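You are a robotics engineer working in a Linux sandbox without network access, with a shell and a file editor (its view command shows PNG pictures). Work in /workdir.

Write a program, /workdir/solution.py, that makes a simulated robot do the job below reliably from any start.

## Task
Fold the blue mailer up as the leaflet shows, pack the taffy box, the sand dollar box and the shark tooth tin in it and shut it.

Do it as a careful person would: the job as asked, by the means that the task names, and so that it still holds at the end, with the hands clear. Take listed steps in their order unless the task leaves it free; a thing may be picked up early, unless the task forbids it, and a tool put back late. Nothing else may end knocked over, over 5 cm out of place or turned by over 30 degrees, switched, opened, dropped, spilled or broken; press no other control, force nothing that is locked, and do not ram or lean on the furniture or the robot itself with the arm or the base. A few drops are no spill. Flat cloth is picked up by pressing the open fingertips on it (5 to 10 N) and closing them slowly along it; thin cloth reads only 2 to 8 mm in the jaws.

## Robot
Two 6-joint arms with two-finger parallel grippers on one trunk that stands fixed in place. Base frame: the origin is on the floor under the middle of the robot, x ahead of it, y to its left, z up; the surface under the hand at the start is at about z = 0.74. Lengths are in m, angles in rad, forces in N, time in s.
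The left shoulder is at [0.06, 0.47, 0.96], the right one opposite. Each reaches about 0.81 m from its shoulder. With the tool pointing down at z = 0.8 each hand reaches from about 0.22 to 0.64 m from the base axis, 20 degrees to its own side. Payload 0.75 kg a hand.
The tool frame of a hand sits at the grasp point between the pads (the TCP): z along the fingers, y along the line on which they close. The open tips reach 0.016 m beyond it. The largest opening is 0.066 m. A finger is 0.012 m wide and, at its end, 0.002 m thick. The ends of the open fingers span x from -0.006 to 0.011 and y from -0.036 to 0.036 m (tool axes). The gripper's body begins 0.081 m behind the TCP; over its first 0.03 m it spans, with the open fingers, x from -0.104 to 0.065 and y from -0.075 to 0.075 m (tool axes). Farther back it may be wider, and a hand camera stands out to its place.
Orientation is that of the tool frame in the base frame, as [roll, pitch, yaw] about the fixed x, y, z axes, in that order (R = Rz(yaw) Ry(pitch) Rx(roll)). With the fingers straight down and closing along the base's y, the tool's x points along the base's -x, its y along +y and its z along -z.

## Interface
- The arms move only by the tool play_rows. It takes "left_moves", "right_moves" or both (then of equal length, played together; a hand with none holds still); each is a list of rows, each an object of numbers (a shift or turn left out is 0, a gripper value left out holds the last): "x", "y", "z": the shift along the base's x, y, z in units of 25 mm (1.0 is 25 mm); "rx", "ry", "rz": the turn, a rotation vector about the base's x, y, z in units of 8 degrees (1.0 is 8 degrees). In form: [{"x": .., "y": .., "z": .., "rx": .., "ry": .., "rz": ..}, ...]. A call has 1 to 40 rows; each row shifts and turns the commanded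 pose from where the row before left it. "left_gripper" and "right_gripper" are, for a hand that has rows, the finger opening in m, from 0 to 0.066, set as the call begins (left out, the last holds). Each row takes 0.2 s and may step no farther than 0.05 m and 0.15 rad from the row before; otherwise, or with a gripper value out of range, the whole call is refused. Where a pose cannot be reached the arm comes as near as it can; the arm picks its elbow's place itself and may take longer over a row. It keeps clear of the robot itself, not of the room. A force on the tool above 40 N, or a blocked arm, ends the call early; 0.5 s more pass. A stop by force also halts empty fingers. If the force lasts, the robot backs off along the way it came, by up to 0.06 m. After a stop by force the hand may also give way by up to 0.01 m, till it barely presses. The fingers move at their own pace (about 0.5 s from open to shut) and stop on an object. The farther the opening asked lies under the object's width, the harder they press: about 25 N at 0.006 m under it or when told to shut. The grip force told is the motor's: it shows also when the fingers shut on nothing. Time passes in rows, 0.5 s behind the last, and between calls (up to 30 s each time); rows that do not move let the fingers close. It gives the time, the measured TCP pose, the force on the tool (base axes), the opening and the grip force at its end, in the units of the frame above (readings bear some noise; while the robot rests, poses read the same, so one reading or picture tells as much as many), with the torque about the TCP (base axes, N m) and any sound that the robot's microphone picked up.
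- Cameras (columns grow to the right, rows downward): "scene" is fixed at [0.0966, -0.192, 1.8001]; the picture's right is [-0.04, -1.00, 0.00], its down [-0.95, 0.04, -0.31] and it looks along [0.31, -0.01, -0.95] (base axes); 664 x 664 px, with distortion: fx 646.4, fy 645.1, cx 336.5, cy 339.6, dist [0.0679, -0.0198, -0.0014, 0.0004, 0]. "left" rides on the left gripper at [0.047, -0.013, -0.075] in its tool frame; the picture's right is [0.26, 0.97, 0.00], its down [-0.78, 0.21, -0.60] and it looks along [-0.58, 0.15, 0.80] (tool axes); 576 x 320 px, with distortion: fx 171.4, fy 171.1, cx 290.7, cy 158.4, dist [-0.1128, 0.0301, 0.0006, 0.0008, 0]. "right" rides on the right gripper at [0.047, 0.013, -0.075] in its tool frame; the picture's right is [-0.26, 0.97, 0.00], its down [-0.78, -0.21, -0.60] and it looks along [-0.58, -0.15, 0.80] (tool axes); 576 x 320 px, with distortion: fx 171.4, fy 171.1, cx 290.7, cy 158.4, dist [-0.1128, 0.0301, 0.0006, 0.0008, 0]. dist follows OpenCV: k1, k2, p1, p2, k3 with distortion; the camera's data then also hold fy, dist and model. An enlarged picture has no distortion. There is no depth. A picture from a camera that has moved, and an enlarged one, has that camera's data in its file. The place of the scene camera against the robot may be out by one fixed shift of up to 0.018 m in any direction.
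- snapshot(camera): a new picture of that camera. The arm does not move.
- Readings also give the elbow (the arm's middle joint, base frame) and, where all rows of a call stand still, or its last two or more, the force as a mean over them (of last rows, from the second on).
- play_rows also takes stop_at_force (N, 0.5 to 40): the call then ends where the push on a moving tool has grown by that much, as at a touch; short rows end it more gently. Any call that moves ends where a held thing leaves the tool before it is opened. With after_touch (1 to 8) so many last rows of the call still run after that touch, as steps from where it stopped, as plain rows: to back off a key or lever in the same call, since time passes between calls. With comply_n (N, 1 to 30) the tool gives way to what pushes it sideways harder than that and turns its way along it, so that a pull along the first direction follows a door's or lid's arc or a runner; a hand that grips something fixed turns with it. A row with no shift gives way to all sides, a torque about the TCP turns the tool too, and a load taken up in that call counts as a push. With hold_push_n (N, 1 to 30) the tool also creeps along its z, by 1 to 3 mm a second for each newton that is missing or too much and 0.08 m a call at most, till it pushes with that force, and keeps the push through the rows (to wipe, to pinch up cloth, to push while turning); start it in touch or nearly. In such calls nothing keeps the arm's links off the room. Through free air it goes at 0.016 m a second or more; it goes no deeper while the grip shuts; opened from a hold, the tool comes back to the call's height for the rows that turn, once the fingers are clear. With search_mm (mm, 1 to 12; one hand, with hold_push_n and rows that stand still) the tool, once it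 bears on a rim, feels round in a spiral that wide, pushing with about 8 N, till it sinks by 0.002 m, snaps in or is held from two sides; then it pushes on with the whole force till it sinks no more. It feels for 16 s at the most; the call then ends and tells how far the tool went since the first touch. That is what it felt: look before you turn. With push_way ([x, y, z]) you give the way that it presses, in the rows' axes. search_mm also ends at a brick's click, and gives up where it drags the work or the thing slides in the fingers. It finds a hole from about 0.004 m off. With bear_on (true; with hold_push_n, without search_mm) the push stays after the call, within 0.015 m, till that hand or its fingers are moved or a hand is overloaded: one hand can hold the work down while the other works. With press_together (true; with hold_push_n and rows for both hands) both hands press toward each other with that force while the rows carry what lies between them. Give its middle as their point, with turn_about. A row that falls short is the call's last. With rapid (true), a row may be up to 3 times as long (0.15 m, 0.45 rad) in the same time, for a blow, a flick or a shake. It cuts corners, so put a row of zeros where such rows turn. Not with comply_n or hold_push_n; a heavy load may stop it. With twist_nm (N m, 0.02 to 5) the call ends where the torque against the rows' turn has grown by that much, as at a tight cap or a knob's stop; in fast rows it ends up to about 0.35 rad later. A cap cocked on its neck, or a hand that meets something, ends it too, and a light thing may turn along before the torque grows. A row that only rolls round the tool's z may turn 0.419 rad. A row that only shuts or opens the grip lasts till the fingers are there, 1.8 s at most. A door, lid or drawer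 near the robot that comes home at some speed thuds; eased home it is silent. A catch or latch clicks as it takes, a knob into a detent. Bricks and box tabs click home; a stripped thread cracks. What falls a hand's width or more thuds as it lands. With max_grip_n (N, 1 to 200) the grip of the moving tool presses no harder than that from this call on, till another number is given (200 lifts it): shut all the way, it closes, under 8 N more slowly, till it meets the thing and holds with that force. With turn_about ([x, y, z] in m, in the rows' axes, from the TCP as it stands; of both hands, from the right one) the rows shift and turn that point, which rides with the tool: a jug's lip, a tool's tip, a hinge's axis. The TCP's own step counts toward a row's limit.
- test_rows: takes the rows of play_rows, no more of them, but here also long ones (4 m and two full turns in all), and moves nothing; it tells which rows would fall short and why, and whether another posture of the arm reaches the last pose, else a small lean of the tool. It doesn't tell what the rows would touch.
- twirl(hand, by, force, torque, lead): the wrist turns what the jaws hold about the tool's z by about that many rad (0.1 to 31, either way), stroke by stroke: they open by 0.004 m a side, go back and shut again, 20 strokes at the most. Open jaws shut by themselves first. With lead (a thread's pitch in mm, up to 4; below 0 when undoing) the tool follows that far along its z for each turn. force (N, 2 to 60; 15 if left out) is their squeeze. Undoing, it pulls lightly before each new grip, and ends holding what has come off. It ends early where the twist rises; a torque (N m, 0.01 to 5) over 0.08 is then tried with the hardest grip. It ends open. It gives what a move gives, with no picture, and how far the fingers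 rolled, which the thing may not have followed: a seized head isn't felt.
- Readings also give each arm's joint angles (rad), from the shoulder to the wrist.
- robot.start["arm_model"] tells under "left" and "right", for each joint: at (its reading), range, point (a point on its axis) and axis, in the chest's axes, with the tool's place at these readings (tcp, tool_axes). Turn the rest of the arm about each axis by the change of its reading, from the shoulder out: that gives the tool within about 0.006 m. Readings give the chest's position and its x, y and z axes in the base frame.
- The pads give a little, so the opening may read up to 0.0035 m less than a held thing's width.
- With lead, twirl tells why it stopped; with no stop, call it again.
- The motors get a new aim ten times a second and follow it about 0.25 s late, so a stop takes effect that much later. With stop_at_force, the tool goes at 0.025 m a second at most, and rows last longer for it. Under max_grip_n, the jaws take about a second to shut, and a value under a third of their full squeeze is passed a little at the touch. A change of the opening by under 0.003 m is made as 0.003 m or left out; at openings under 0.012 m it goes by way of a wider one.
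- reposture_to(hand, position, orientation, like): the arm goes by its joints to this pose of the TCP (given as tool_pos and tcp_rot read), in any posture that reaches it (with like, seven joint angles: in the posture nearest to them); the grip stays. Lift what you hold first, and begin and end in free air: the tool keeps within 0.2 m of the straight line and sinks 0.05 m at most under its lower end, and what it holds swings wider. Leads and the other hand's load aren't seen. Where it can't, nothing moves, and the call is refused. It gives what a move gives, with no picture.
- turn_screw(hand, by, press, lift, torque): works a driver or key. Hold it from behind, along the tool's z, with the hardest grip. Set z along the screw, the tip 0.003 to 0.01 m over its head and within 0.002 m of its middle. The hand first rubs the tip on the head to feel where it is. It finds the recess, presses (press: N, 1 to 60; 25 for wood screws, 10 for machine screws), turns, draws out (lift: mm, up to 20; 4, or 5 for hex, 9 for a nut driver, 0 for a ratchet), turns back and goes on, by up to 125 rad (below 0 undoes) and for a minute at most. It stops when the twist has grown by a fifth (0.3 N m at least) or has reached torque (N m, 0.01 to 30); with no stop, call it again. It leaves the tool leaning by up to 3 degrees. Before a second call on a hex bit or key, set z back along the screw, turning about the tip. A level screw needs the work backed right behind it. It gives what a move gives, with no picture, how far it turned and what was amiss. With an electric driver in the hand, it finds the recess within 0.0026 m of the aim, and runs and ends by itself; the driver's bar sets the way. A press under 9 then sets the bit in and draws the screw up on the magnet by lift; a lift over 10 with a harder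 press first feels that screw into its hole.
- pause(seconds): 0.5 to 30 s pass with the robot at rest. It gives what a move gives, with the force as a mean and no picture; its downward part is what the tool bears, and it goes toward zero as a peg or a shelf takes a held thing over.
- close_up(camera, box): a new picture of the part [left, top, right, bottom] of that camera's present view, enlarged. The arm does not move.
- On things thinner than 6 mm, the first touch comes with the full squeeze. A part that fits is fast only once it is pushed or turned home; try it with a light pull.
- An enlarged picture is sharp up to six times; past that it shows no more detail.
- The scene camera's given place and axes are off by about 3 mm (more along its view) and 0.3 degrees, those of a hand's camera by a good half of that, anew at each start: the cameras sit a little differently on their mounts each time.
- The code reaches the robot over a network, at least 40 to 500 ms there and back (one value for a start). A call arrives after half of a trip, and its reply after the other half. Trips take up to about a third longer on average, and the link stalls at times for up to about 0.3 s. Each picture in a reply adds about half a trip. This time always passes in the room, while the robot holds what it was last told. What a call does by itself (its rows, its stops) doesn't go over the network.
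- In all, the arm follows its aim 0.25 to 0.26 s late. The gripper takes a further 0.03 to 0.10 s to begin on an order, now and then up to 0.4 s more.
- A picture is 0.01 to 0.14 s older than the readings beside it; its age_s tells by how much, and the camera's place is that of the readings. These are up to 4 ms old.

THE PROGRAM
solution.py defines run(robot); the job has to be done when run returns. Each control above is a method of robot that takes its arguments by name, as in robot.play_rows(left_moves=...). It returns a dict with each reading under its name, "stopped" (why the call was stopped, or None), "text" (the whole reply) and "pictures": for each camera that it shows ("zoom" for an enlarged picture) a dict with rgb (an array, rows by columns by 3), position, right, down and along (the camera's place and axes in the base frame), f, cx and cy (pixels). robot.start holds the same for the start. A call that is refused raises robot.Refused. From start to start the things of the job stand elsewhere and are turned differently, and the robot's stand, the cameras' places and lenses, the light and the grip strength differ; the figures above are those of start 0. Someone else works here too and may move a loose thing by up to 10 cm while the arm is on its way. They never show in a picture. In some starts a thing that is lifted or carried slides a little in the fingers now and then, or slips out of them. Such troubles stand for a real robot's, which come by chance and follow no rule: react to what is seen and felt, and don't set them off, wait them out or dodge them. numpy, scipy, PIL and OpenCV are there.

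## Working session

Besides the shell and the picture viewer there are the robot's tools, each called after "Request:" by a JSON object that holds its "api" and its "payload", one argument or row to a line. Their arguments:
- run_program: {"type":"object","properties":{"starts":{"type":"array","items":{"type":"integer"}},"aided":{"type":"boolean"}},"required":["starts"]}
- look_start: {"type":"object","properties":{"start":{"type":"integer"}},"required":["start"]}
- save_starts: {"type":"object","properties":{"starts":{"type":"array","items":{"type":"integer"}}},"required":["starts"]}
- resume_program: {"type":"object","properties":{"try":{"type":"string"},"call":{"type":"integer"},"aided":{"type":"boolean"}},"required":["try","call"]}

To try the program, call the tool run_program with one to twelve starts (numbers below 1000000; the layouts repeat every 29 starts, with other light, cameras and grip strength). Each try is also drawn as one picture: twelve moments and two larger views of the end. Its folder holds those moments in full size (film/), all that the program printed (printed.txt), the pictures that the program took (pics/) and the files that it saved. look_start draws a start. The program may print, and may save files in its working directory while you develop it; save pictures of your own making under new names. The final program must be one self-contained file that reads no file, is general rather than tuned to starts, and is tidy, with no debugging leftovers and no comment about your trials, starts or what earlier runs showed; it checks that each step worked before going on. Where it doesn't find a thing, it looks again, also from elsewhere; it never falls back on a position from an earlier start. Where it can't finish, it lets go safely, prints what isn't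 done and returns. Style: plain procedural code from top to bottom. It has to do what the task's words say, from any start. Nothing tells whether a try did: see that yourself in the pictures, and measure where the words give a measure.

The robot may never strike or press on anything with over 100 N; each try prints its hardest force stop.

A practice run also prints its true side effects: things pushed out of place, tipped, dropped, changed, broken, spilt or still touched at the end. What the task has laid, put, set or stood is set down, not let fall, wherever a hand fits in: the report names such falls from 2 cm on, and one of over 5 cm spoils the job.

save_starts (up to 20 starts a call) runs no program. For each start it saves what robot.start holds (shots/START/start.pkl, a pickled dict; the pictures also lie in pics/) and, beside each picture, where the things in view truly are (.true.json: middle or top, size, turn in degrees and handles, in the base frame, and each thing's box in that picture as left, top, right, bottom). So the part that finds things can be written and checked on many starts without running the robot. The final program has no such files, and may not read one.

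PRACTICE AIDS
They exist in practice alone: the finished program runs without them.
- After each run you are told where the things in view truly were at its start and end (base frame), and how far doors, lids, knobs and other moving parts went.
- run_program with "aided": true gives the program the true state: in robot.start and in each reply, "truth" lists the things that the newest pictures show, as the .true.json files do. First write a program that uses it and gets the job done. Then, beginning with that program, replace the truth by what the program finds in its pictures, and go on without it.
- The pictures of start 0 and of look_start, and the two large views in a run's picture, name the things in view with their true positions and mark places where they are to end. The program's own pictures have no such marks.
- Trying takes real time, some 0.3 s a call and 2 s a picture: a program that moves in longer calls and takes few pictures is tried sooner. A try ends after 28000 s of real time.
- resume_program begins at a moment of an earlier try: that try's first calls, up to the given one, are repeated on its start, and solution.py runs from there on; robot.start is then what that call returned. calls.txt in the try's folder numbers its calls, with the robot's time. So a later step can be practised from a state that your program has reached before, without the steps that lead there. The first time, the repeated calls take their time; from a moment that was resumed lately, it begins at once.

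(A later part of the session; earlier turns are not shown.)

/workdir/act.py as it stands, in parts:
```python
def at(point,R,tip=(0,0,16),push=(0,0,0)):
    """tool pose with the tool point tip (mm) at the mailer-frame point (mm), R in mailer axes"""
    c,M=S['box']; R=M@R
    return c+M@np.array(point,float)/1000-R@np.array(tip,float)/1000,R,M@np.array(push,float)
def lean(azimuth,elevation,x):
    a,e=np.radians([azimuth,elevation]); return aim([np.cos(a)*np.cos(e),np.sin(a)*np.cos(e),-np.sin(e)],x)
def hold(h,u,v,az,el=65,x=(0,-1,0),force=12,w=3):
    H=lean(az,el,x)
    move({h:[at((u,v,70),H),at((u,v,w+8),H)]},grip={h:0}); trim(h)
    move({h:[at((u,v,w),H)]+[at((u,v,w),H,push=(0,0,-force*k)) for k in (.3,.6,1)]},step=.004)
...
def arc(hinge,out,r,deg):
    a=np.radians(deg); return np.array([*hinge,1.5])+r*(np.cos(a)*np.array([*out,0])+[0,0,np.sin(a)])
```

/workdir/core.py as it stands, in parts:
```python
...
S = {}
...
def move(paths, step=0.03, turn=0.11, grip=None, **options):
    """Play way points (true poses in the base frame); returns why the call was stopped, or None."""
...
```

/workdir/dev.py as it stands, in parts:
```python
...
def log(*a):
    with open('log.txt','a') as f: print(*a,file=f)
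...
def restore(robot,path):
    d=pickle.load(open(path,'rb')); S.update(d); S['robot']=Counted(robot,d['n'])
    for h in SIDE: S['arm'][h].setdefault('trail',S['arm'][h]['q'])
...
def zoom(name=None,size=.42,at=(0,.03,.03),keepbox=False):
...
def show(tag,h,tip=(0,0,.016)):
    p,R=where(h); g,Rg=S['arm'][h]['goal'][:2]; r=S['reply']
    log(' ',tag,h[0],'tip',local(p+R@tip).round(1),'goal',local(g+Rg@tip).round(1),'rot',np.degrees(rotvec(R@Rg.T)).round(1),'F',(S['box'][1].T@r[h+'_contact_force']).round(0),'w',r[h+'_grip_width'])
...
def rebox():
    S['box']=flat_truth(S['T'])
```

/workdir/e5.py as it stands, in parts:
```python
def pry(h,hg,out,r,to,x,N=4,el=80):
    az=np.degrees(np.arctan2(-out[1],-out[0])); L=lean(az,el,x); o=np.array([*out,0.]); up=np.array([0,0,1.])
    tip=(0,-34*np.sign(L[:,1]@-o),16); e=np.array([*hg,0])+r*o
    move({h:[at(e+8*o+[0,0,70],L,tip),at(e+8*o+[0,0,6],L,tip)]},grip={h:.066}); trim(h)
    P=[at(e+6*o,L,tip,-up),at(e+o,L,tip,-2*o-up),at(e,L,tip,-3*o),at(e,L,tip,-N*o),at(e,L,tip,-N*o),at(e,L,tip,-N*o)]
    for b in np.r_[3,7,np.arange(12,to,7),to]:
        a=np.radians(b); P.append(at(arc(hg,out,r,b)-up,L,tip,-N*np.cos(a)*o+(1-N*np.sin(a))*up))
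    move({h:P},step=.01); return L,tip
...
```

```bash
cd /workdir; ./V 4 400
```

```text
  hold l tip [-40.6  73.    1.9] goal [-40.  75.   3.] rot [ 0.1  0.3 -0.1] F [ 7.  5. 20.] w 0.0
None box d(-0 1 2) yaw 0 tilt 0 
  pry r tip [121.8  74.7  28.3] goal [118.   75.   33.7] rot [-0.1  0.4 -0.4] F [ 2.  0. -6.] w 0.0659
pry box d(-0 0 2) yaw 0 tilt 0 rBE=38
None box d(-0 0 2) yaw 0 tilt 0 rBE=14
  push r tip [102.   75.7  34.1] goal [97.8 75.  37.2] rot [-0.3  0.2 -0.1] F [ 3. -3. -5.] w 0.0659
None box d(-0 0 2) yaw 0 tilt 0 rBE=64
None box d(-0 0 2) yaw 0 tilt 0 rBE=30
  push r tip [87.9 76.6 37.8] goal [84.8 75.  39.5] rot [-0.3  0.1 -0.2] F [  8. -12.   3.] w 0.0659
held90 box d(-0 0 2) yaw 0 tilt 0 rBE=85
None box d(-0 0 2) yaw 0 tilt 0 rBE=42
  push r tip [75.3 76.9 35.5] goal [71.8 75.  37.2] rot [-0.3 -0.1 -0.1] F [  8. -12.   3.] w 0.0659
None box d(-0 0 2) yaw 0 tilt 0 rBE=105
None box d(-0 0 2) yaw 0 tilt 0 rBE=53
  push r tip [63.4 77.5 29.4] goal [60.4 75.  30.6] rot [-0.1  0.1 -0.3] F [  8. -10.   5.] w 0.0659
None box d(-0 0 2) yaw 0 tilt 0 rBE=126
None box d(-0 0 2) yaw 0 tilt 0 rBE=64
  push r tip [53.9 77.1 18.9] goal [51.9 75.  20.5] rot [-0.3 -0.1 -0.3] F [  8. -12.   4.] w 0.0659
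held150 box d(-0 0 2) yaw 0 tilt 0 rBE=150
None box d(-0 0 2) yaw 0 tilt 0 rBE=74
  push r tip [48.6 77.   7.9] goal [47.4 75.   8.1] rot [-0.1  0.1 -0.2] F [ 7. -9.  6.] w 0.0659
None box d(-0 0 2) yaw 0 tilt 0 rBE=170
None box d(-0 0 2) yaw 0 tilt 0 rBE=89
late box d(-0 0 2) yaw 0 tilt 0 rBE=89
None box d(-5 -4 1) yaw 0 tilt 0 rBE=89
  pry r tip [ 35.3 -84.4  38.6] goal [ 30.  -92.5  41.5] rot [-0.2 -0.7 -0.5] F [-1. -1. -8.] w 0.0659
pry box d(-5 -3 1) yaw 1 tilt 0 rBE=89
None box d(-5 -3 1) yaw 1 tilt 0 rBE=89
  push r tip [  30.8 -118.3    8.5] goal [ 30.  -68.6  48.5] rot [-0.4  2.8  0.1] F [-2.  2.  4.] w 0.0659
None box d(-5 -3 1) yaw 1 tilt 0 rBE=89
None box d(-5 -3 1) yaw 1 tilt 0 rBE=89
  push r tip [  31.5 -118.9    7.5] goal [ 30.  -51.5  51.5] rot [-0.7  2.7  0.3] F [-2.  0.  4.] w 0.0659
held90 box d(-5 -3 1) yaw 1 tilt 0 rBE=89
None box d(-5 -3 1) yaw 1 tilt 0 rBE=89
  push r tip [  31.8 -119.1    7.1] goal [ 30.  -34.4  48.5] rot [-0.7  2.7  0.2] F [-1.  1.  3.] w 0.0659
None box d(-5 -3 1) yaw 1 tilt 0 rBE=89
None box d(-5 -3 1) yaw 1 tilt 0 rBE=89
  push r tip [  32.1 -119.2    6.9] goal [ 30.  -19.4  39.8] rot [-0.7  2.8  0.2] F [-1.  0.  3.] w 0.0659
None box d(-5 -3 1) yaw 1 tilt 0 rBE=89
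None box d(-5 -3 1) yaw 1 tilt 0 rBE=89
  push r tip [  32.3 -119.3    6.6] goal [30.  -8.2 26.5] rot [-0.7  2.8  0.2] F [-0. -1.  2.] w 0.0659
held150 box d(-5 -3 1) yaw 1 tilt 0 rBE=89
None box d(-5 -3 1) yaw 1 tilt 0 rBE=89
```

View /workdir/m0.png

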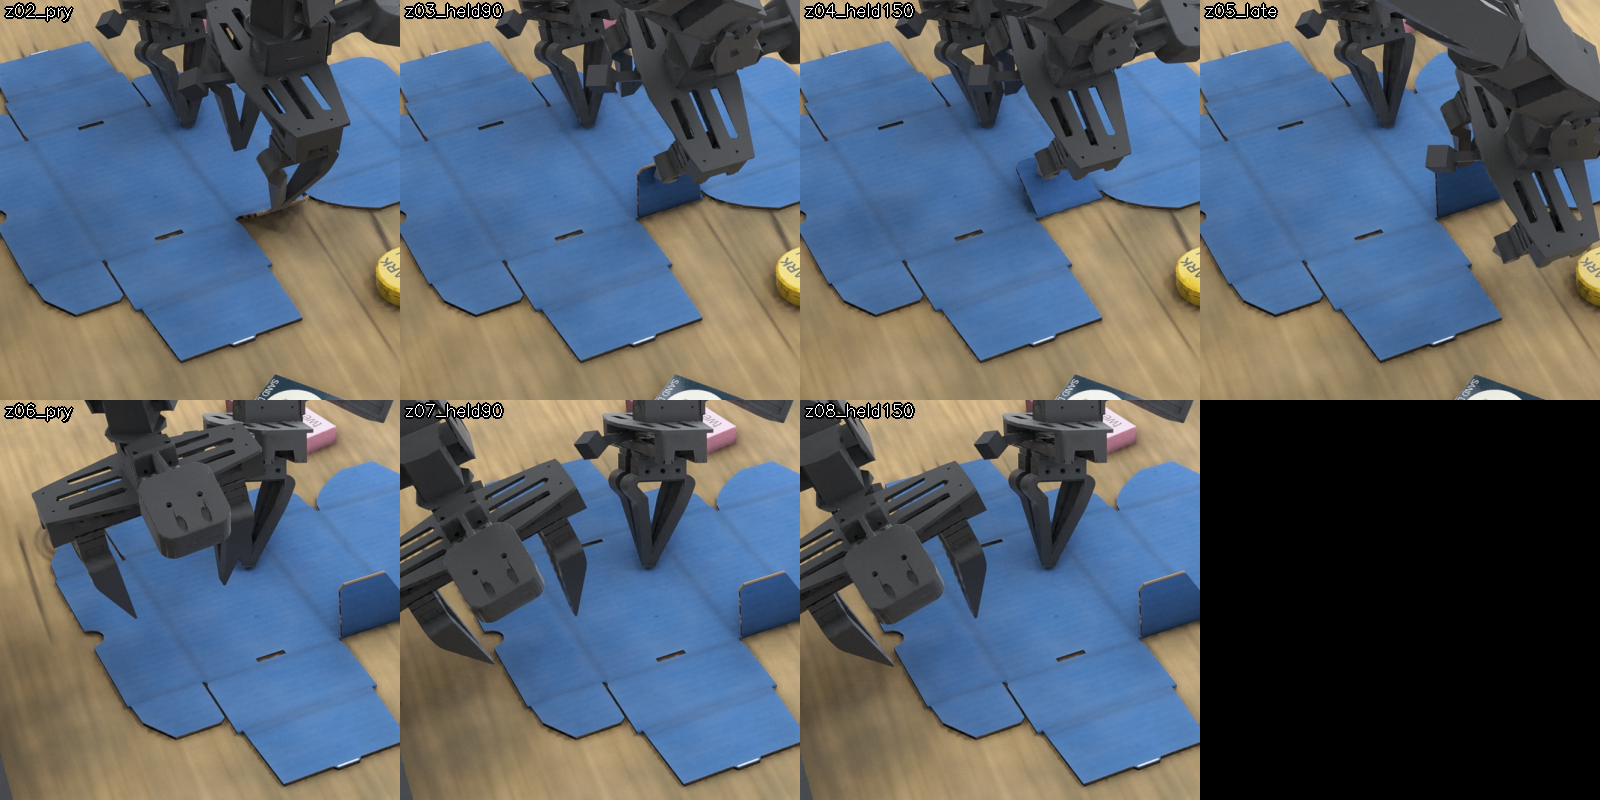

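```bash
cd /workdir && ls && cat core.py
```

```text
L
V
__pycache__
a1.py
a2.py
a3.py
act.py
core.py
dev.py
e1.py
e2.py
e3.py
e4.py
e5.py
fit0.py
kin.py
lib0.py
m0.png
m1.png
mk
mont.py
pics
rect.png
rect.py
runs
see.py
shots
solution.py
start0
import cv2
import numpy as np
from scipy.ndimage import map_coordinates
from scipy.optimize import least_squares
from scipy.spatial.transform import Rotation

S = {}
SIDE = {"left": 1, "right": -1}
OTHER = {"left": "right", "right": "left"}
DOWN = np.diag([-1.0, 1.0, -1.0])
UPPER, BEND = np.hypot(0.0596, 0.3), np.arctan2(0.0596, 0.3)
LINKS = np.array([[0, 0, 0], [0.0596, 0, 0.3], [0, 0, 0.2], [0, 0, 0.1], [0, 0, 0.105], [0, 0, 0.095]])
Q_LOW = np.array([-3.05, -1.81, 0.035, -3.05, -1.83, -3.05])
Q_HIGH = np.array([3.05, 1.22, 3.10, 3.05, 2.19, 3.05])


STIFFNESS = np.array([90.0, 265, 227, 40, 80, 30])
NO_PUSH = np.zeros(3)


def rot(v):
    return cv2.Rodrigues(np.array(v, float))[0]


def rotvec(R):
    return Rotation.from_matrix(R).as_rotvec()


def about(axis, degrees):
    return rot(np.eye(3)["xyz".index(axis)] * np.radians(degrees))


def unit(v):
    return np.array(v, float) / np.linalg.norm(v)


def aim(z, x):
    """Tool axes with the fingers along z and the camera's side toward x."""
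    z = unit(z)
    x = unit(np.array(x, float) - z * np.dot(x, z))
    return np.array([x, np.cross(z, x), z]).T


def shoulder(hand):
    return np.array([0.06, 0.47 * SIDE[hand], 0.96])


def links(hand, q):
    """Places of the joints and of the TCP, and the tool's axes."""
    points, R = [shoulder(hand)], np.eye(3)
    for axis, angle, link in zip((2, 1, 1, 2, 1, 2), q, LINKS):
        R = R @ rot(np.eye(3)[axis] * angle)
        points.append(points[-1] + R @ link)
    return np.array(points), R


def forward(hand, q):
    points, R = links(hand, q)
    return points[-1], R


def inverse(hand, p, R, near=None):
    wrist = p - 0.2 * R[:, 2] - shoulder(hand)
    d = min(np.linalg.norm(wrist), UPPER + 0.2999)
    q1 = np.arctan2(wrist[1], wrist[0])
    lean = np.arctan2(np.hypot(wrist[0], wrist[1]), wrist[2])
    q2 = lean - np.arccos((UPPER ** 2 + d * d - 0.09) / (2 * UPPER * d)) - BEND
    q3 = lean + np.arccos((0.09 + d * d - UPPER ** 2) / (0.6 * d)) - q2
    M = (rot([0, 0, q1]) @ rot([0, q2 + q3, 0])).T @ R
    q = np.array([q1, q2, q3, np.arctan2(M[1, 2], M[0, 2]), np.arccos(np.clip(M[2, 2], -1, 1)),
                  np.arctan2(M[2, 1], -M[2, 0])])
    if near is None:
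        return q
    both = [q, q + [0, 0, 0, np.pi, -2 * q[4], np.pi]]
    for c in both:
        c[[3, 5]] = near[[3, 5]] + (c[[3, 5]] - near[[3, 5]] + np.pi) % (2 * np.pi) - np.pi
    return min(both, key=lambda c: np.abs(c - near).sum())


def true_pose(hand, q, error=None):
    """Where the tool truly is at these joint readings; error: joint offsets, base shift and turn."""
    e = S["error"][hand] if error is None else error
    p, R = forward(hand, q + e[:6])
    Q = rot(e[9:12])
    return shoulder(hand) + e[6:9] + Q @ (p - shoulder(hand)), Q @ R


def joints_for(hand, p, R, near=None):
    e = S["error"][hand]
    Q = rot(e[9:12]).T
    return inverse(hand, shoulder(hand) + Q @ (p - shoulder(hand) - e[6:9]), Q @ R, near) - e[:6]


def read_pose(hand):
    reply = S["reply"]
    return np.array(reply[hand + "_tool_pos"]), Rotation.from_euler("xyz", reply[hand + "_tcp_rot"]).as_matrix()


def read_joints(hand):
    q = np.array(S["reply"][hand + "_joint angles"])[[0, 1, 3, 4, 5, 6]]
    q[[0, 3, 5]] *= -SIDE[hand]
    return inverse(hand, *read_pose(hand), near=q)


def where(hand):
    return true_pose(hand, read_joints(hand))


def lag(hand, q, way):
    """How far the joints rest from their command: sag, and friction against the way they last moved."""
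    points = links(hand, q)[0]
    reach = np.linalg.norm(points[4, :2] - points[0, :2])
    load = 0.45 + 1.45 * reach
    sag = np.array([0, 0.94 * load, 0.38, 0, 0, 0])
    friction = np.array([0.10, 0.70 * load, 0.42, 0.18, 0.22, 0.16])
    return np.radians(sag - friction * way)


def give(hand, q, push):
    """How far the soft joints have to be commanded beyond q for the fingertips to push with that force."""
    points, R = links(hand, q)
    across = [-np.sin(q[0]), np.cos(q[0]), 0]
    forearm = unit(points[4] - points[3])
    axes = np.array([[0, 0, 1], across, across, forearm, R @ [np.sin(q[5]), np.cos(q[5]), 0], R[:, 2]])
    return np.cross(axes, points[-1] + 0.016 * R[:, 2] - points[:-1]) @ push / STIFFNESS


def between(a, b, t):
    """A way point is a place, axes and, if given, the force that the fingertips exert there."""
    a, b = (*a, NO_PUSH), (*b, NO_PUSH)
    return a[0] + t * (b[0] - a[0]), rot(t * rotvec(b[1] @ a[1].T)) @ a[1], a[2] + t * (b[2] - a[2])


def rows_for(paths, step, turn):
    """Rows that take the hands' true poses through their way points, and the state after each row."""
    rows = {hand: [] for hand in paths}
    states = {hand: [] for hand in paths}
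    now = {hand: S["arm"][hand] for hand in paths}
    for i in range(max(len(path) for path in paths.values())):
        ends = {hand: (now[hand]["goal"], path[min(i, len(path) - 1)]) for hand, path in paths.items()}
        n = max(max(np.linalg.norm(b[0] - a[0]) / step, np.linalg.norm(rotvec(b[1] @ a[1].T)) / turn)
                for a, b in ends.values())
        n = max(1, int(np.ceil(n - 1e-6)))
        for k in range(1, n + 1):
            for hand, (a, b) in ends.items():
                old, goal = now[hand], between(a, b, k / n)
                q = joints_for(hand, *goal[:2], near=old["q"])
                q = q + give(hand, q, goal[2])
                ahead = q - old["trail"]
                way = np.clip(old["way"] + 0.75 * ahead / np.radians(0.12), -1, 1)
                command = forward(hand, q - lag(hand, q, way))
                shift, spin = command[0] - old["command"][0], rotvec(command[1] @ old["command"][1].T)
                over = max(1, np.linalg.norm(shift) / 0.0495, np.linalg.norm(spin) / 0.148)
                shift, spin = shift / over, spin / over
                command = (old["command"][0] + shift, rot(spin) @ old["command"][1])
                now[hand] = {"goal": goal, "q": q, "trail": q - 0.25 * ahead, "way": way, "command": command}
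                states[hand].append(now[hand])
                values = np.r_[shift / 0.025, np.degrees(spin) / 8]
                rows[hand].append(dict(zip(("x", "y", "z", "rx", "ry", "rz"), map(float, values))))
    return rows, states


def move(paths, step=0.03, turn=0.11, grip=None, **options):
    """Play way points (true poses in the base frame); returns why the call was stopped, or None."""
    rows, states = rows_for(paths, step, turn)
    count = len(next(iter(rows.values())))
    for first in range(0, count, 40):
        args = {hand + "_moves": rows[hand][first:first + 40] for hand in paths}
        args.update({hand + "_gripper": float(width) for hand, width in (grip or {}).items()})
        S["reply"] = S["robot"].play_rows(**args, **options)
        if S["reply"]["stopped"]:
            for hand in paths:
                rest_here(hand, read_pose(hand))
            return S["reply"]["stopped"]
        for hand in paths:
            state = states[hand][first:first + 40][-1]
            S["arm"][hand] = dict(state, trail=state["q"])
    return None


def rest_here(hand, command):
    q = read_joints(hand)
    S["arm"][hand] = {"goal": where(hand), "q": q, "trail": q, "way": np.zeros(6), "command": command}


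def trim(*hands):
    """In free air: let the next move start from where the joints have come to rest."""
    for hand in hands:
        S["arm"][hand] = dict(S["arm"][hand], trail=read_joints(hand))


def swing(hand, p, R):
    """Go by the joints, which also makes the commanded pose known."""
    q = joints_for(hand, p, R)
    p, R = forward(hand, q)
    like = q * [-SIDE[hand], 1, 1, -SIDE[hand], 1, -SIDE[hand]]
    S["reply"] = S["robot"].reposture_to(hand=hand, position=p.tolist(), like=np.insert(like, 2, 0).tolist(),
                                         orientation=Rotation.from_matrix(R).as_euler("xyz").tolist())
    rest_here(hand, read_pose(hand) if S["reply"]["stopped"] else (p, R))


def project(camera, points):
    d = np.asarray(points, float) - camera["position"]
    z = np.maximum(d @ camera["along"], 1e-3)
    x, y = d @ camera["right"] / z, d @ camera["down"] / z
    if "dist" in camera:
        k1, k2, p1, p2, _ = camera["dist"]
        r2 = x * x + y * y
        k = 1 + k1 * r2 + k2 * r2 * r2
        x, y = x * k + 2 * p1 * x * y + p2 * (r2 + 2 * x * x), y * k + p1 * (r2 + 2 * y * y) + 2 * p2 * x * y
    return np.stack([camera["f"] * x + camera["cx"], camera.get("fy", camera["f"]) * y + camera["cy"]], -1)


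def mount(hand):
    """Nominal place and axes of a hand's camera in its tool frame."""
    s = SIDE[hand]
    axes = np.array([[0.2560 * s, 0.9667, 0], [-0.7762, 0.2055 * s, -0.5960], [-0.5761, 0.1528 * s, 0.8030]]).T
    return np.array([0.047, -0.0128 * s, -0.0758]), Rotation.from_matrix(axes).as_matrix()


def hand_picture(hand):
    picture = dict(S["robot"].snapshot(camera=hand)["pictures"][hand])
    place, axes = mount(hand)
    R = Rotation.from_matrix(np.array([picture["right"], picture["down"], picture["along"]]).T @ axes.T).as_matrix()
    picture["q"] = inverse(hand, picture["position"] - R @ place, R, near=S["arm"][hand]["q"])
    picture["hand"] = hand
    return picture


def hand_camera(picture, error=None):
    """The picture's camera data, corrected by the arm's calibration."""
    hand = picture["hand"]
    e = S["error"][hand] if error is None else error
    p, R = true_pose(hand, picture["q"], e)
    place, axes = mount(hand)
    axes = R @ rot(e[15:18]) @ axes
    return dict(picture, position=p + R @ (place + e[12:15]), right=axes[:, 0], down=axes[:, 1], along=axes[:, 2])


def begin(robot):
    S.update(robot=robot, reply=robot.start, error={hand: np.zeros(18) for hand in SIDE}, arm={},
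             scene=robot.start["pictures"]["scene"])
    for hand in SIDE:
        rest_here(hand, read_pose(hand))
```

```bash
cd /workdir && cat see.py act.py dev.py e4.py e5.py mk L V
```

```text
HALF=np.array([(12,-109.5),(85,-109.5),(87,-107.3),(107,-105.8),(131.8,-91.2),(131.8,-58.8),(128,-54.7),(118,-54.7),(135,-53),(147.2,-53),(147.2,-49.3),(208.8,-45.5),(208.8,-10),(208.8,10),(208.8,45.5),(147.2,49.3),(147.2,53),(135,53),(131.8,58.8),(131.8,91.2),(107,105.8),(92,107),(92.5,116.5),(101.5,123),(109,131),(119.5,145),(125.6,154.5),(125.6,185),(77.8,202.5),(72.3,211),(72.3,239),(70.5,246.5),(65.7,254),(58,258.8),(50,260.3),(0,260.3)])/1000
SKIP={1,5,6,7,9,12,15,17,21,28}
def outline(step=.004):
    P=[];T=[]
    for i in range(len(HALF)-1):
        if i in SKIP: continue
        a,b=HALF[i],HALF[i+1]; L=np.linalg.norm(b-a); n=max(1,int(L/step))
        for t in (np.arange(n)+.5)/n:
            p=a+(b-a)*t; d=(b-a)/L; o=np.array([d[1],-d[0]])
            P+=[[p[0],p[1],.003],[-p[0],p[1],.003]]; T+=[[o[0],o[1],0],[-o[0],o[1],0]]
    return np.array(P),np.array(T)
OP,ON=outline()
def blueness(rgb):
    f=rgb.astype(np.float32); return f[...,2]-f[...,0], (f[...,2]-f[...,0])/(f[...,2]+f[...,0]+30)
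def moved(c,x):
    Q=rot(x[3:6]); d=dict(c); d['position']=c['position']+x[:3]
    for k in ('right','down','along'): d[k]=Q@c[k]
    return d
def edges(c,sig,rel,P,N,rng):
    q=project(c,P); z=(P-c['position'])@c['along']; T=np.cross(N,[0,0,1.])
    t=project(c,P+T*1e-3)-q; n=np.stack([t[:,1],-t[:,0]],1); n/=np.linalg.norm(n,axis=1,keepdims=True)+1e-12
    n*=np.sign(((project(c,P+N*1e-3)-q)*n).sum(1))[:,None]
    H,W=sig.shape; d=P-c['position']
    ok=(z>.02)&(np.linalg.norm(d,axis=1)<z*2.9)&(q[:,0]>4)&(q[:,0]<W-5)&(q[:,1]>4)&(q[:,1]<H-5)
    s=np.arange(-rng-3,rng+3.01,.5); X=q[:,None]+s[None,:,None]*n[:,None]
    A=map_coordinates(sig,[X[...,1],X[...,0]],order=1,mode='nearest'); B=map_coordinates(rel,[X[...,1],X[...,0]],order=1,mode='nearest')
    g=A[:,4:-8]-A[:,8:-4]; g=np.where((B[:,:-12]>.15)&(B[:,12:]<-.08),g,0)
    k=g.argmax(1); i=np.arange(len(P)); ok&=(g[i,k]>15)&(k>0)&(k<g.shape[1]-1)
    k=np.clip(k,1,g.shape[1]-2); a,b,cc=g[i,k-1],g[i,k],g[i,k+1]
    off=s[6:-6][k]+np.clip(.5*(a-cc)/(a-2*b+cc-1e-6),-.5,.5)*.5
    return ok,q+off[:,None]*n,n
def fit_cam(c,rgb,P,N):
    sig,rel=blueness(rgb); x=np.zeros(6)
    for rng in (25,18,12,7,4,3,3):
        ok,Q,n=edges(moved(c,x),sig,rel,P,N,rng)
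        if ok.sum()<30: return None
        f=lambda x:np.r_[((project(moved(c,x),P[ok])-Q[ok])*n[ok]).sum(1),x[:3]*30,x[3:]*5]
        s=least_squares(f,x,loss='cauchy',f_scale=rng/8); x=s.x
    r=f(x)[:-6]
    return (ok,Q[ok],n[ok]) if np.median(abs(r))<.5 and ok.sum()>60 else None
PRIOR=np.r_[np.radians([.5,.7,.7,3,3,3]),[.001]*3,np.radians([.2]*3),[.002]*3,np.radians([.2]*3)]
def home(h): return np.array([.36,.36*SIDE[h],.98]),DOWN
def calibrate():
    c,M=S['box']; P=OP@M.T+c; N=ON@M.T; rng=np.random.default_rng(1); S['views']={}
    for h in SIDE:
        s=SIDE[h]; V=[]
        while len(V)<9:
            p=c+M@[rng.uniform(-.1,.1)-s*.04,rng.uniform(-.04,.12),rng.uniform(.05,.12)]
            R=about('z',-s*rng.uniform(-15,85)); t=rng.uniform(0,40); a=rng.uniform(0,2*np.pi)
            R=rot(np.radians(t)*np.array([np.cos(a),np.sin(a),0]))@R@DOWN
            q=inverse(h,p,R)
            if q[2]<.3 or q[4]<.45 or q[4]>2 or abs(q[3])>1.4 or abs(q[5])>2.3 or (p-.2*R[:,2])[0]<.28: continue
            move({h:[(p,R)]*2}); pic=hand_picture(h); f=fit_cam(hand_camera(pic),pic['rgb'],P,N)
            if f: V.append((pic,P[f[0]],f[1],f[2]))
        move({h:[(p+[0,0,.08],R),home(h)]})
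        F=lambda e:np.concatenate([((project(hand_camera(pic,e),X)-Q)*n).sum(1)*.5 for pic,X,Q,n in V]+[e/PRIOR*.5])
        r=least_squares(F,np.zeros(18),loss='soft_l1',f_scale=.5,x_scale=PRIOR); S['error'][h]=e=r.x
        log(h,'cal rms',np.median(abs(r.fun))*2,np.degrees(e[:6]).round(1),(e[6:9]*1e3).round(1),np.degrees(e[9:12]).round(2),(e[12:15]*1e3).round(1),np.degrees(e[15:]).round(2))
        rest_here(h,S['arm'][h]['command'])
def at(point,R,tip=(0,0,16),push=(0,0,0)):
    """tool pose with the tool point tip (mm) at the mailer-frame point (mm), R in mailer axes"""
    c,M=S['box']; R=M@R
    return c+M@np.array(point,float)/1000-R@np.array(tip,float)/1000,R,M@np.array(push,float)
def lean(azimuth,elevation,x):
    a,e=np.radians([azimuth,elevation]); return aim([np.cos(a)*np.cos(e),np.sin(a)*np.cos(e),-np.sin(e)],x)
def hold(h,u,v,az,el=65,x=(0,-1,0),force=12,w=3):
    H=lean(az,el,x)
    move({h:[at((u,v,70),H),at((u,v,w+8),H)]},grip={h:0}); trim(h)
    move({h:[at((u,v,w),H)]+[at((u,v,w),H,push=(0,0,-force*k)) for k in (.3,.6,1)]},step=.004)
def rise(h,d=.06):
    p,R=where(h); trim(h); move({h:[(p+[0,0,d],R)]})
def arc(hinge,out,r,deg):
    a=np.radians(deg); return np.array([*hinge,1.5])+r*(np.cos(a)*np.array([*out,0])+[0,0,np.sin(a)])
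import pickle, os
np.set_printoptions(precision=4,suppress=True,linewidth=200)
def log(*a):
    with open('log.txt','a') as f: print(*a,file=f)
class Counted:
    def __init__(s,r,n=0): s.r=r; s.n=n; s.start=r.start; s.Refused=r.Refused; s.last=None
    def __getattr__(s,k):
        f=getattr(s.r,k)
        def g(**kw):
            s.n+=1; r=f(**kw); s.last=r
            if r.get('stopped'): log('  STOP call',s.n,r['stopped'][:110])
            return r
        return g
def ckpt(name):
    d={k:v for k,v in S.items() if k!='robot'}; d['n']=S['robot'].n
    pickle.dump(d,open('ck_%s.pkl'%name,'wb')); log('CKPT',name,d['n'])
def restore(robot,path):
    d=pickle.load(open(path,'rb')); S.update(d); S['robot']=Counted(robot,d['n'])
    for h in SIDE: S['arm'][h].setdefault('trail',S['arm'][h]['q'])
def tdict(r): return {x['name']:x for x in r['truth']}
UV={'':(0,0),' right inner wall':(181.3,0),' left inner wall':(-181.3,0),' right wall top':(149.8,0),' left wall top':(-149.8,0),' right outer wall':(117.4,0),' left outer wall':(-117.4,0),' left front ear':(-107.3,-79.1),' right front ear':(107.3,-79.1),' left back ear':(-107.3,79.1),' right back ear':(107.3,79.1)}
def flat_truth(T):
    k=[n for n in UV if 'blue mailer'+n in T]
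    A=np.array([UV[n] for n in k])/1000@[1,1j]; B=np.array([T['blue mailer'+n]['centre'][:2] for n in k])@[1,1j]
    a=np.angle(((B-B.mean())*np.conj(A-A.mean())).sum()); c=B.mean()-A.mean()*np.exp(1j*a)
    return np.array([c.real,c.imag,.74]),about('z',np.degrees(a))
SHORT={'front wall':'F','back wall':'B','lid':'Lid','tuck flap':'Tuck'}
for s_,n_ in (('l','left'),('r','right')):
    for a_,b_ in (('front ear','FE'),('back ear','BE'),('outer wall','O'),('wall top','T'),('inner wall','I'),('lid wing','W')): SHORT[n_+' '+a_]=s_+b_
def zoom(name=None,size=.42,at=(0,.03,.03),keepbox=False):
    c=S['scene']; P=S['box'][0]+S['box'][1]@at; q=project(c,P); h=min(331,max(size/2*c['f']/np.linalg.norm(P-c['position']),20))
    q=np.clip(q,h,664-h)
    r=S['robot'].close_up(camera='scene',box=[int(q[0]-h),int(q[1]-h),int(q[0]+h),int(q[1]+h)])
    if name: S['k']=S.get('k',0)+1; cv2.imwrite('z%02d_%s.png'%(S['k'],name),r['pictures']['zoom']['rgb'][:,:,::-1])
    T=tdict(r); A={SHORT[n[12:]]:t['now'] for n,t in T.items() if 'now' in t and n[12:] in SHORT}; S['tang']=A; S['T']=T
    m=T.get('blue mailer'); s=''
    if m:
        d=S['box'][1].T@(np.array(m['centre'])-S['box'][0])*1000; y=(m['yaw']-np.degrees(rotvec(S['box'][1])[2])+180)%360-180
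        s='box d(%.0f %.0f %.0f) yaw %.0f tilt %s'%(*d,y,m['tilt'])
    log(name,s,' '.join('%s=%.0f'%(k,v) for k,v in sorted(A.items()) if abs(v)>.5))
    return r
def local(p): return S['box'][1].T@(p-S['box'][0])*1000
def show(tag,h,tip=(0,0,.016)):
    p,R=where(h); g,Rg=S['arm'][h]['goal'][:2]; r=S['reply']
    log(' ',tag,h[0],'tip',local(p+R@tip).round(1),'goal',local(g+Rg@tip).round(1),'rot',np.degrees(rotvec(R@Rg.T)).round(1),'F',(S['box'][1].T@r[h+'_contact_force']).round(0),'w',r[h+'_grip_width'])
def hpic(h,name):
    p=hand_picture(h); S['k']=S.get('k',0)+1; cv2.imwrite('z%02d_%s.png'%(S['k'],name),p['rgb'][:,:,::-1]); return p
def jerr(h):
    a=S['arm'][h]; qc=inverse(h,*a['command'],near=a['q'])
    log('   jerr',h[0],np.degrees(read_joints(h)-qc).round(2),'way',a['way'].round(1),'q',np.degrees(a['q']).round(0))
def rebox():
    S['box']=flat_truth(S['T'])
def run(robot):
    begin(Counted(robot)); T=tdict(robot.start)['blue mailer']; S['box']=(np.array([*T['centre'][:2],.74]),about('z',T['yaw']))
    for h in SIDE: swing(h,*home(h))
    S['box']=flat_truth(tdict(zoom('start',.5)))
    calibrate(); ckpt('cal')
    H=lean(0,65,[0,-1,0]); L=lean(180,45,[0,-1,0]); tip=(0,-34,16)
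    move({'left':[at((-20,0,60),H),at((-20,0,12),H)],'right':[at((222,25,80),L,tip),at((222,25,10),L,tip)]},grip={'left':0,'right':.066})
    show('pre','left'); show('pre','right',np.array(tip)/1000)
    for w in (6,3,1,-1):
        move({'left':[at((-20,0,w),H)],'right':[at((222,25,w+2),L,tip)]}); show('dn','left'); show('dn','right',np.array(tip)/1000)
    for u,w in ((215,0),(210,0),(207,0),(205,0),(205,4),(205,8),(204,14),(195,14),(185,30),(165,50)):
        move({'right':[at((u,25,w),L,tip)]},step=.003); show('go','right',np.array(tip)/1000)
        if u<=207: zoom('%d_%d'%(u,w),.16,(.18,.0,.02))
def pry(h,hg,out,r,to,x,N=4,el=80):
    az=np.degrees(np.arctan2(-out[1],-out[0])); L=lean(az,el,x); o=np.array([*out,0.]); up=np.array([0,0,1.])
    tip=(0,-34*np.sign(L[:,1]@-o),16); e=np.array([*hg,0])+r*o
    move({h:[at(e+8*o+[0,0,70],L,tip),at(e+8*o+[0,0,6],L,tip)]},grip={h:.066}); trim(h)
    P=[at(e+6*o,L,tip,-up),at(e+o,L,tip,-2*o-up),at(e,L,tip,-3*o),at(e,L,tip,-N*o),at(e,L,tip,-N*o),at(e,L,tip,-N*o)]
    for b in np.r_[3,7,np.arange(12,to,7),to]:
        a=np.radians(b); P.append(at(arc(hg,out,r,b)-up,L,tip,-N*np.cos(a)*o+(1-N*np.sin(a))*up))
    move({h:P},step=.01); return L,tip
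def run(robot):
    restore(robot,'/workdir/runs/008_start219/ck_cal.pkl')
    h='right'
    hold('left',-40,75,0,force=15); show('hold','left'); zoom(None); rebox()
    hg=(84.8,75); out=(1,0); at0=(.06,.03,.02)
    L,tip=pry(h,hg,out,47,45,(0,-1,0)); tp=np.array(tip)/1000; show('pry',h,tp); zoom('pry',.3,at0)
    move({h:[at((135,75,45),L,tip),at((150,75,35),L,tip)]}); zoom(None,.3,at0)
    L=lean(180,55,[0,-1,0])
    for a in (70,90,110,130,150,170):
        move({h:[at((145,75,3),L,tip),at(arc(hg,out,38,3),L,tip)]+[at(arc(hg,out,38,b),L,tip) for b in np.arange(10,a+1,10)]},step=.01); show('push',h,tp); zoom('held%d'%a if a in (90,150) else None,.3,at0)
        move({h:[at(arc(hg,out,38,b),L,tip) for b in np.arange(a,10,-20)]+[at((150,75,10),L,tip)]}); zoom(None,.3,at0)
    S['robot'].pause(seconds=25); zoom('late',.3,at0)
    rise(h); rise('left')
    hold('left',-30,30,-30,force=15); zoom(None); 
    hg=(30,-51.5); out=(0,-1); at0=(.0,-.03,.02)
    L,tip=pry(h,hg,out,58,45,(-1,0,0),N=5,el=85); tp=np.array(tip)/1000; show('pry',h,tp); zoom('pry',.3,at0)
    move({h:[at((30,-115,55),L,tip),at((30,-125,35),L,tip)]}); zoom(None,.3,at0)
    L=lean(90,70,[-1,0,0])
    for a in (70,90,110,130,150):
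        move({h:[at((30,-120,3),L,tip),at(arc(hg,out,50,3),L,tip)]+[at(arc(hg,out,50,b),L,tip) for b in np.arange(10,a+1,10)]},step=.01); show('push',h,tp); zoom('held%d'%a if a in (90,150) else None,.3,at0)
        move({h:[at(arc(hg,out,50,b),L,tip) for b in np.arange(a,10,-20)]+[at((30,-120,10),L,tip)]}); zoom(None,.3,at0)
#!/bin/bash
cd /workdir; cat "$@" > solution.py; python3 -m py_compile solution.py
#!/bin/bash
ls -d /workdir/runs/* | sort -V | tail -${1:-1} | head -1
#!/bin/bash
cd /workdir; D=$(./L); cat $D/log.txt | tail -${3:-200}; grep -A12 Traceback $D/printed.txt | tail -8; python3 mont.py ${1:-3} ${2:-400} $D/z*.png
```

```bash
cd /workdir && ls runs runs/012_start219 && cat runs/012_start219/log.txt | tail -50; tail -30 runs/012_start219/calls.txt | cut -c1-300
```

```text
runs:
003_start4
004_start12
005_start16
005_start9
006_start16
006_start4
006_start9
008_start219
009_start219
010_start219
011_start219
012_start219

runs/012_start219:
calls.txt
film
film.png
log.txt
pics
printed.txt
solution.py
z02_pry.png
z03_held90.png
z04_held150.png
z05_late.png
z06_pry.png
z07_held90.png
z08_held150.png
  hold l tip [-40.6  73.    1.9] goal [-40.  75.   3.] rot [ 0.1  0.3 -0.1] F [ 7.  5. 20.] w 0.0
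None box d(-0 1 2) yaw 0 tilt 0 
  pry r tip [121.8  74.7  28.3] goal [118.   75.   33.7] rot [-0.1  0.4 -0.4] F [ 2.  0. -6.] w 0.0659
pry box d(-0 0 2) yaw 0 tilt 0 rBE=38
None box d(-0 0 2) yaw 0 tilt 0 rBE=14
  push r tip [102.   75.7  34.1] goal [97.8 75.  37.2] rot [-0.3  0.2 -0.1] F [ 3. -3. -5.] w 0.0659
None box d(-0 0 2) yaw 0 tilt 0 rBE=64
None box d(-0 0 2) yaw 0 tilt 0 rBE=30
  push r tip [87.9 76.6 37.8] goal [84.8 75.  39.5] rot [-0.3  0.1 -0.2] F [  8. -12.   3.] w 0.0659
held90 box d(-0 0 2) yaw 0 tilt 0 rBE=85
None box d(-0 0 2) yaw 0 tilt 0 rBE=42
  push r tip [75.3 76.9 35.5] goal [71.8 75.  37.2] rot [-0.3 -0.1 -0.1] F [  8. -12.   3.] w 0.0659
None box d(-0 0 2) yaw 0 tilt 0 rBE=105
None box d(-0 0 2) yaw 0 tilt 0 rBE=53
  push r tip [63.4 77.5 29.4] goal [60.4 75.  30.6] rot [-0.1  0.1 -0.3] F [  8. -10.   5.] w 0.0659
None box d(-0 0 2) yaw 0 tilt 0 rBE=126
None box d(-0 0 2) yaw 0 tilt 0 rBE=64
  push r tip [53.9 77.1 18.9] goal [51.9 75.  20.5] rot [-0.3 -0.1 -0.3] F [  8. -12.   4.] w 0.0659
held150 box d(-0 0 2) yaw 0 tilt 0 rBE=150
None box d(-0 0 2) yaw 0 tilt 0 rBE=74
  push r tip [48.6 77.   7.9] goal [47.4 75.   8.1] rot [-0.1  0.1 -0.2] F [ 7. -9.  6.] w 0.0659
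None box d(-0 0 2) yaw 0 tilt 0 rBE=170
None box d(-0 0 2) yaw 0 tilt 0 rBE=89
late box d(-0 0 2) yaw 0 tilt 0 rBE=89
None box d(-5 -4 1) yaw 0 tilt 0 rBE=89
  pry r tip [ 35.3 -84.4  38.6] goal [ 30.  -92.5  41.5] rot [-0.2 -0.7 -0.5] F [-1. -1. -8.] w 0.0659
pry box d(-5 -3 1) yaw 1 tilt 0 rBE=89
None box d(-5 -3 1) yaw 1 tilt 0 rBE=89
  push r tip [  30.8 -118.3    8.5] goal [ 30.  -68.6  48.5] rot [-0.4  2.8  0.1] F [-2.  2.  4.] w 0.0659
None box d(-5 -3 1) yaw 1 tilt 0 rBE=89
None box d(-5 -3 1) yaw 1 tilt 0 rBE=89
  push r tip [  31.5 -118.9    7.5] goal [ 30.  -51.5  51.5] rot [-0.7  2.7  0.3] F [-2.  0.  4.] w 0.0659
held90 box d(-5 -3 1) yaw 1 tilt 0 rBE=89
None box d(-5 -3 1) yaw 1 tilt 0 rBE=89
  push r tip [  31.8 -119.1    7.1] goal [ 30.  -34.4  48.5] rot [-0.7  2.7  0.2] F [-1.  1.  3.] w 0.0659
None box d(-5 -3 1) yaw 1 tilt 0 rBE=89
None box d(-5 -3 1) yaw 1 tilt 0 rBE=89
  push r tip [  32.1 -119.2    6.9] goal [ 30.  -19.4  39.8] rot [-0.7  2.8  0.2] F [-1.  0.  3.] w 0.0659
None box d(-5 -3 1) yaw 1 tilt 0 rBE=89
None box d(-5 -3 1) yaw 1 tilt 0 rBE=89
  push r tip [  32.3 -119.3    6.6] goal [30.  -8.2 26.5] rot [-0.7  2.8  0.2] F [-0. -1.  2.] w 0.0659
held150 box d(-5 -3 1) yaw 1 tilt 0 rBE=89
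None box d(-5 -3 1) yaw 1 tilt 0 rBE=89
78 143.5 s play_rows
79 144.6 s play_rows
80 146.0 s play_rows
81 147.7 s play_rows
82 147.8 s close_up
83 152.2 s play_rows
84 155.7 s play_rows
85 155.8 s close_up
86 157.0 s play_rows
87 157.1 s close_up
88 158.7 s play_rows
89 158.8 s close_up
90 160.0 s play_rows
91 160.1 s close_up
92 161.1 s play_rows
93 161.2 s close_up
94 162.4 s play_rows
95 162.5 s close_up
96 163.5 s play_rows
97 163.7 s close_up
98 164.8 s play_rows
99 164.9 s close_up
100 165.9 s play_rows
101 166.1 s close_up
102 167.2 s play_rows
103 167.4 s close_up
104 168.3 s play_rows
105 168.5 s close_up
106 169.6 s play_rows
107 169.8 s close_up
```

View /workdir/start0/pics/000_scene.png

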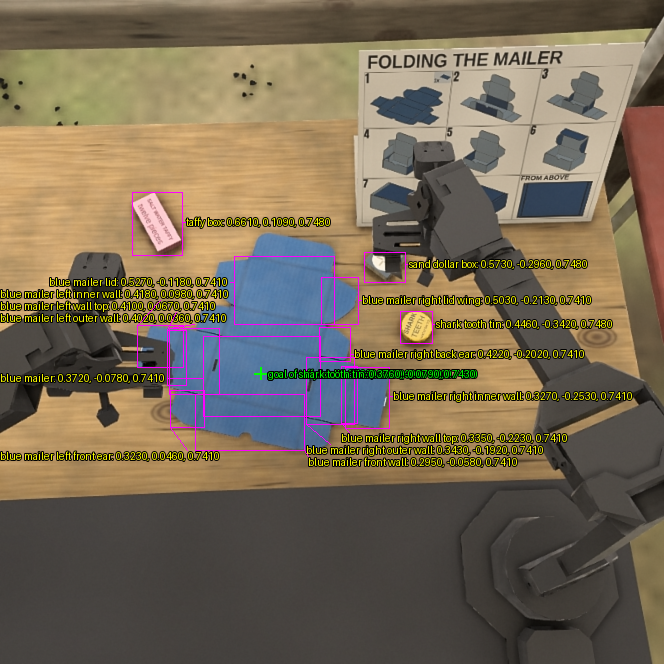

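```bash
cd /workdir && cat > e6.py <<'EOF'
def run(robot):
    restore(robot,'/workdir/runs/008_start219/ck_cal.pkl')
    h='right'
    hold('left',-30,30,-30,force=15); zoom(None); rebox()
    hg=(30,-51.5); out=(0,-1); at0=(.0,-.03,.02)
    L,tip=pry(h,hg,out,58,45,(-1,0,0),N=5,el=85); tp=np.array(tip)/1000; show('pry',h,tp); log(S['reply']['text']); zoom('pry',.3,at0)
    move({h:[at((30,-115,55),L,tip),at((30,-125,35),L,tip)]}); zoom(None,.3,at0)
    L=lean(90,70,[-1,0,0])
    a=90
    move({h:[at((30,-120,3),L,tip),at(arc(hg,out,50,3),L,tip)]+[at(arc(hg,out,50,b),L,tip) for b in np.arange(10,a+1,10)]},step=.01); show('push',h,tp); log(S['reply']['text']); log(list(S['reply'].keys())); zoom('held',.5,at0)
EOF
sed -n '/^def pry/,/return L,tip/p' e5.py >> act.py; ./mk core.py dev.py see.py act.py e6.py
```

```text
(no output)
```

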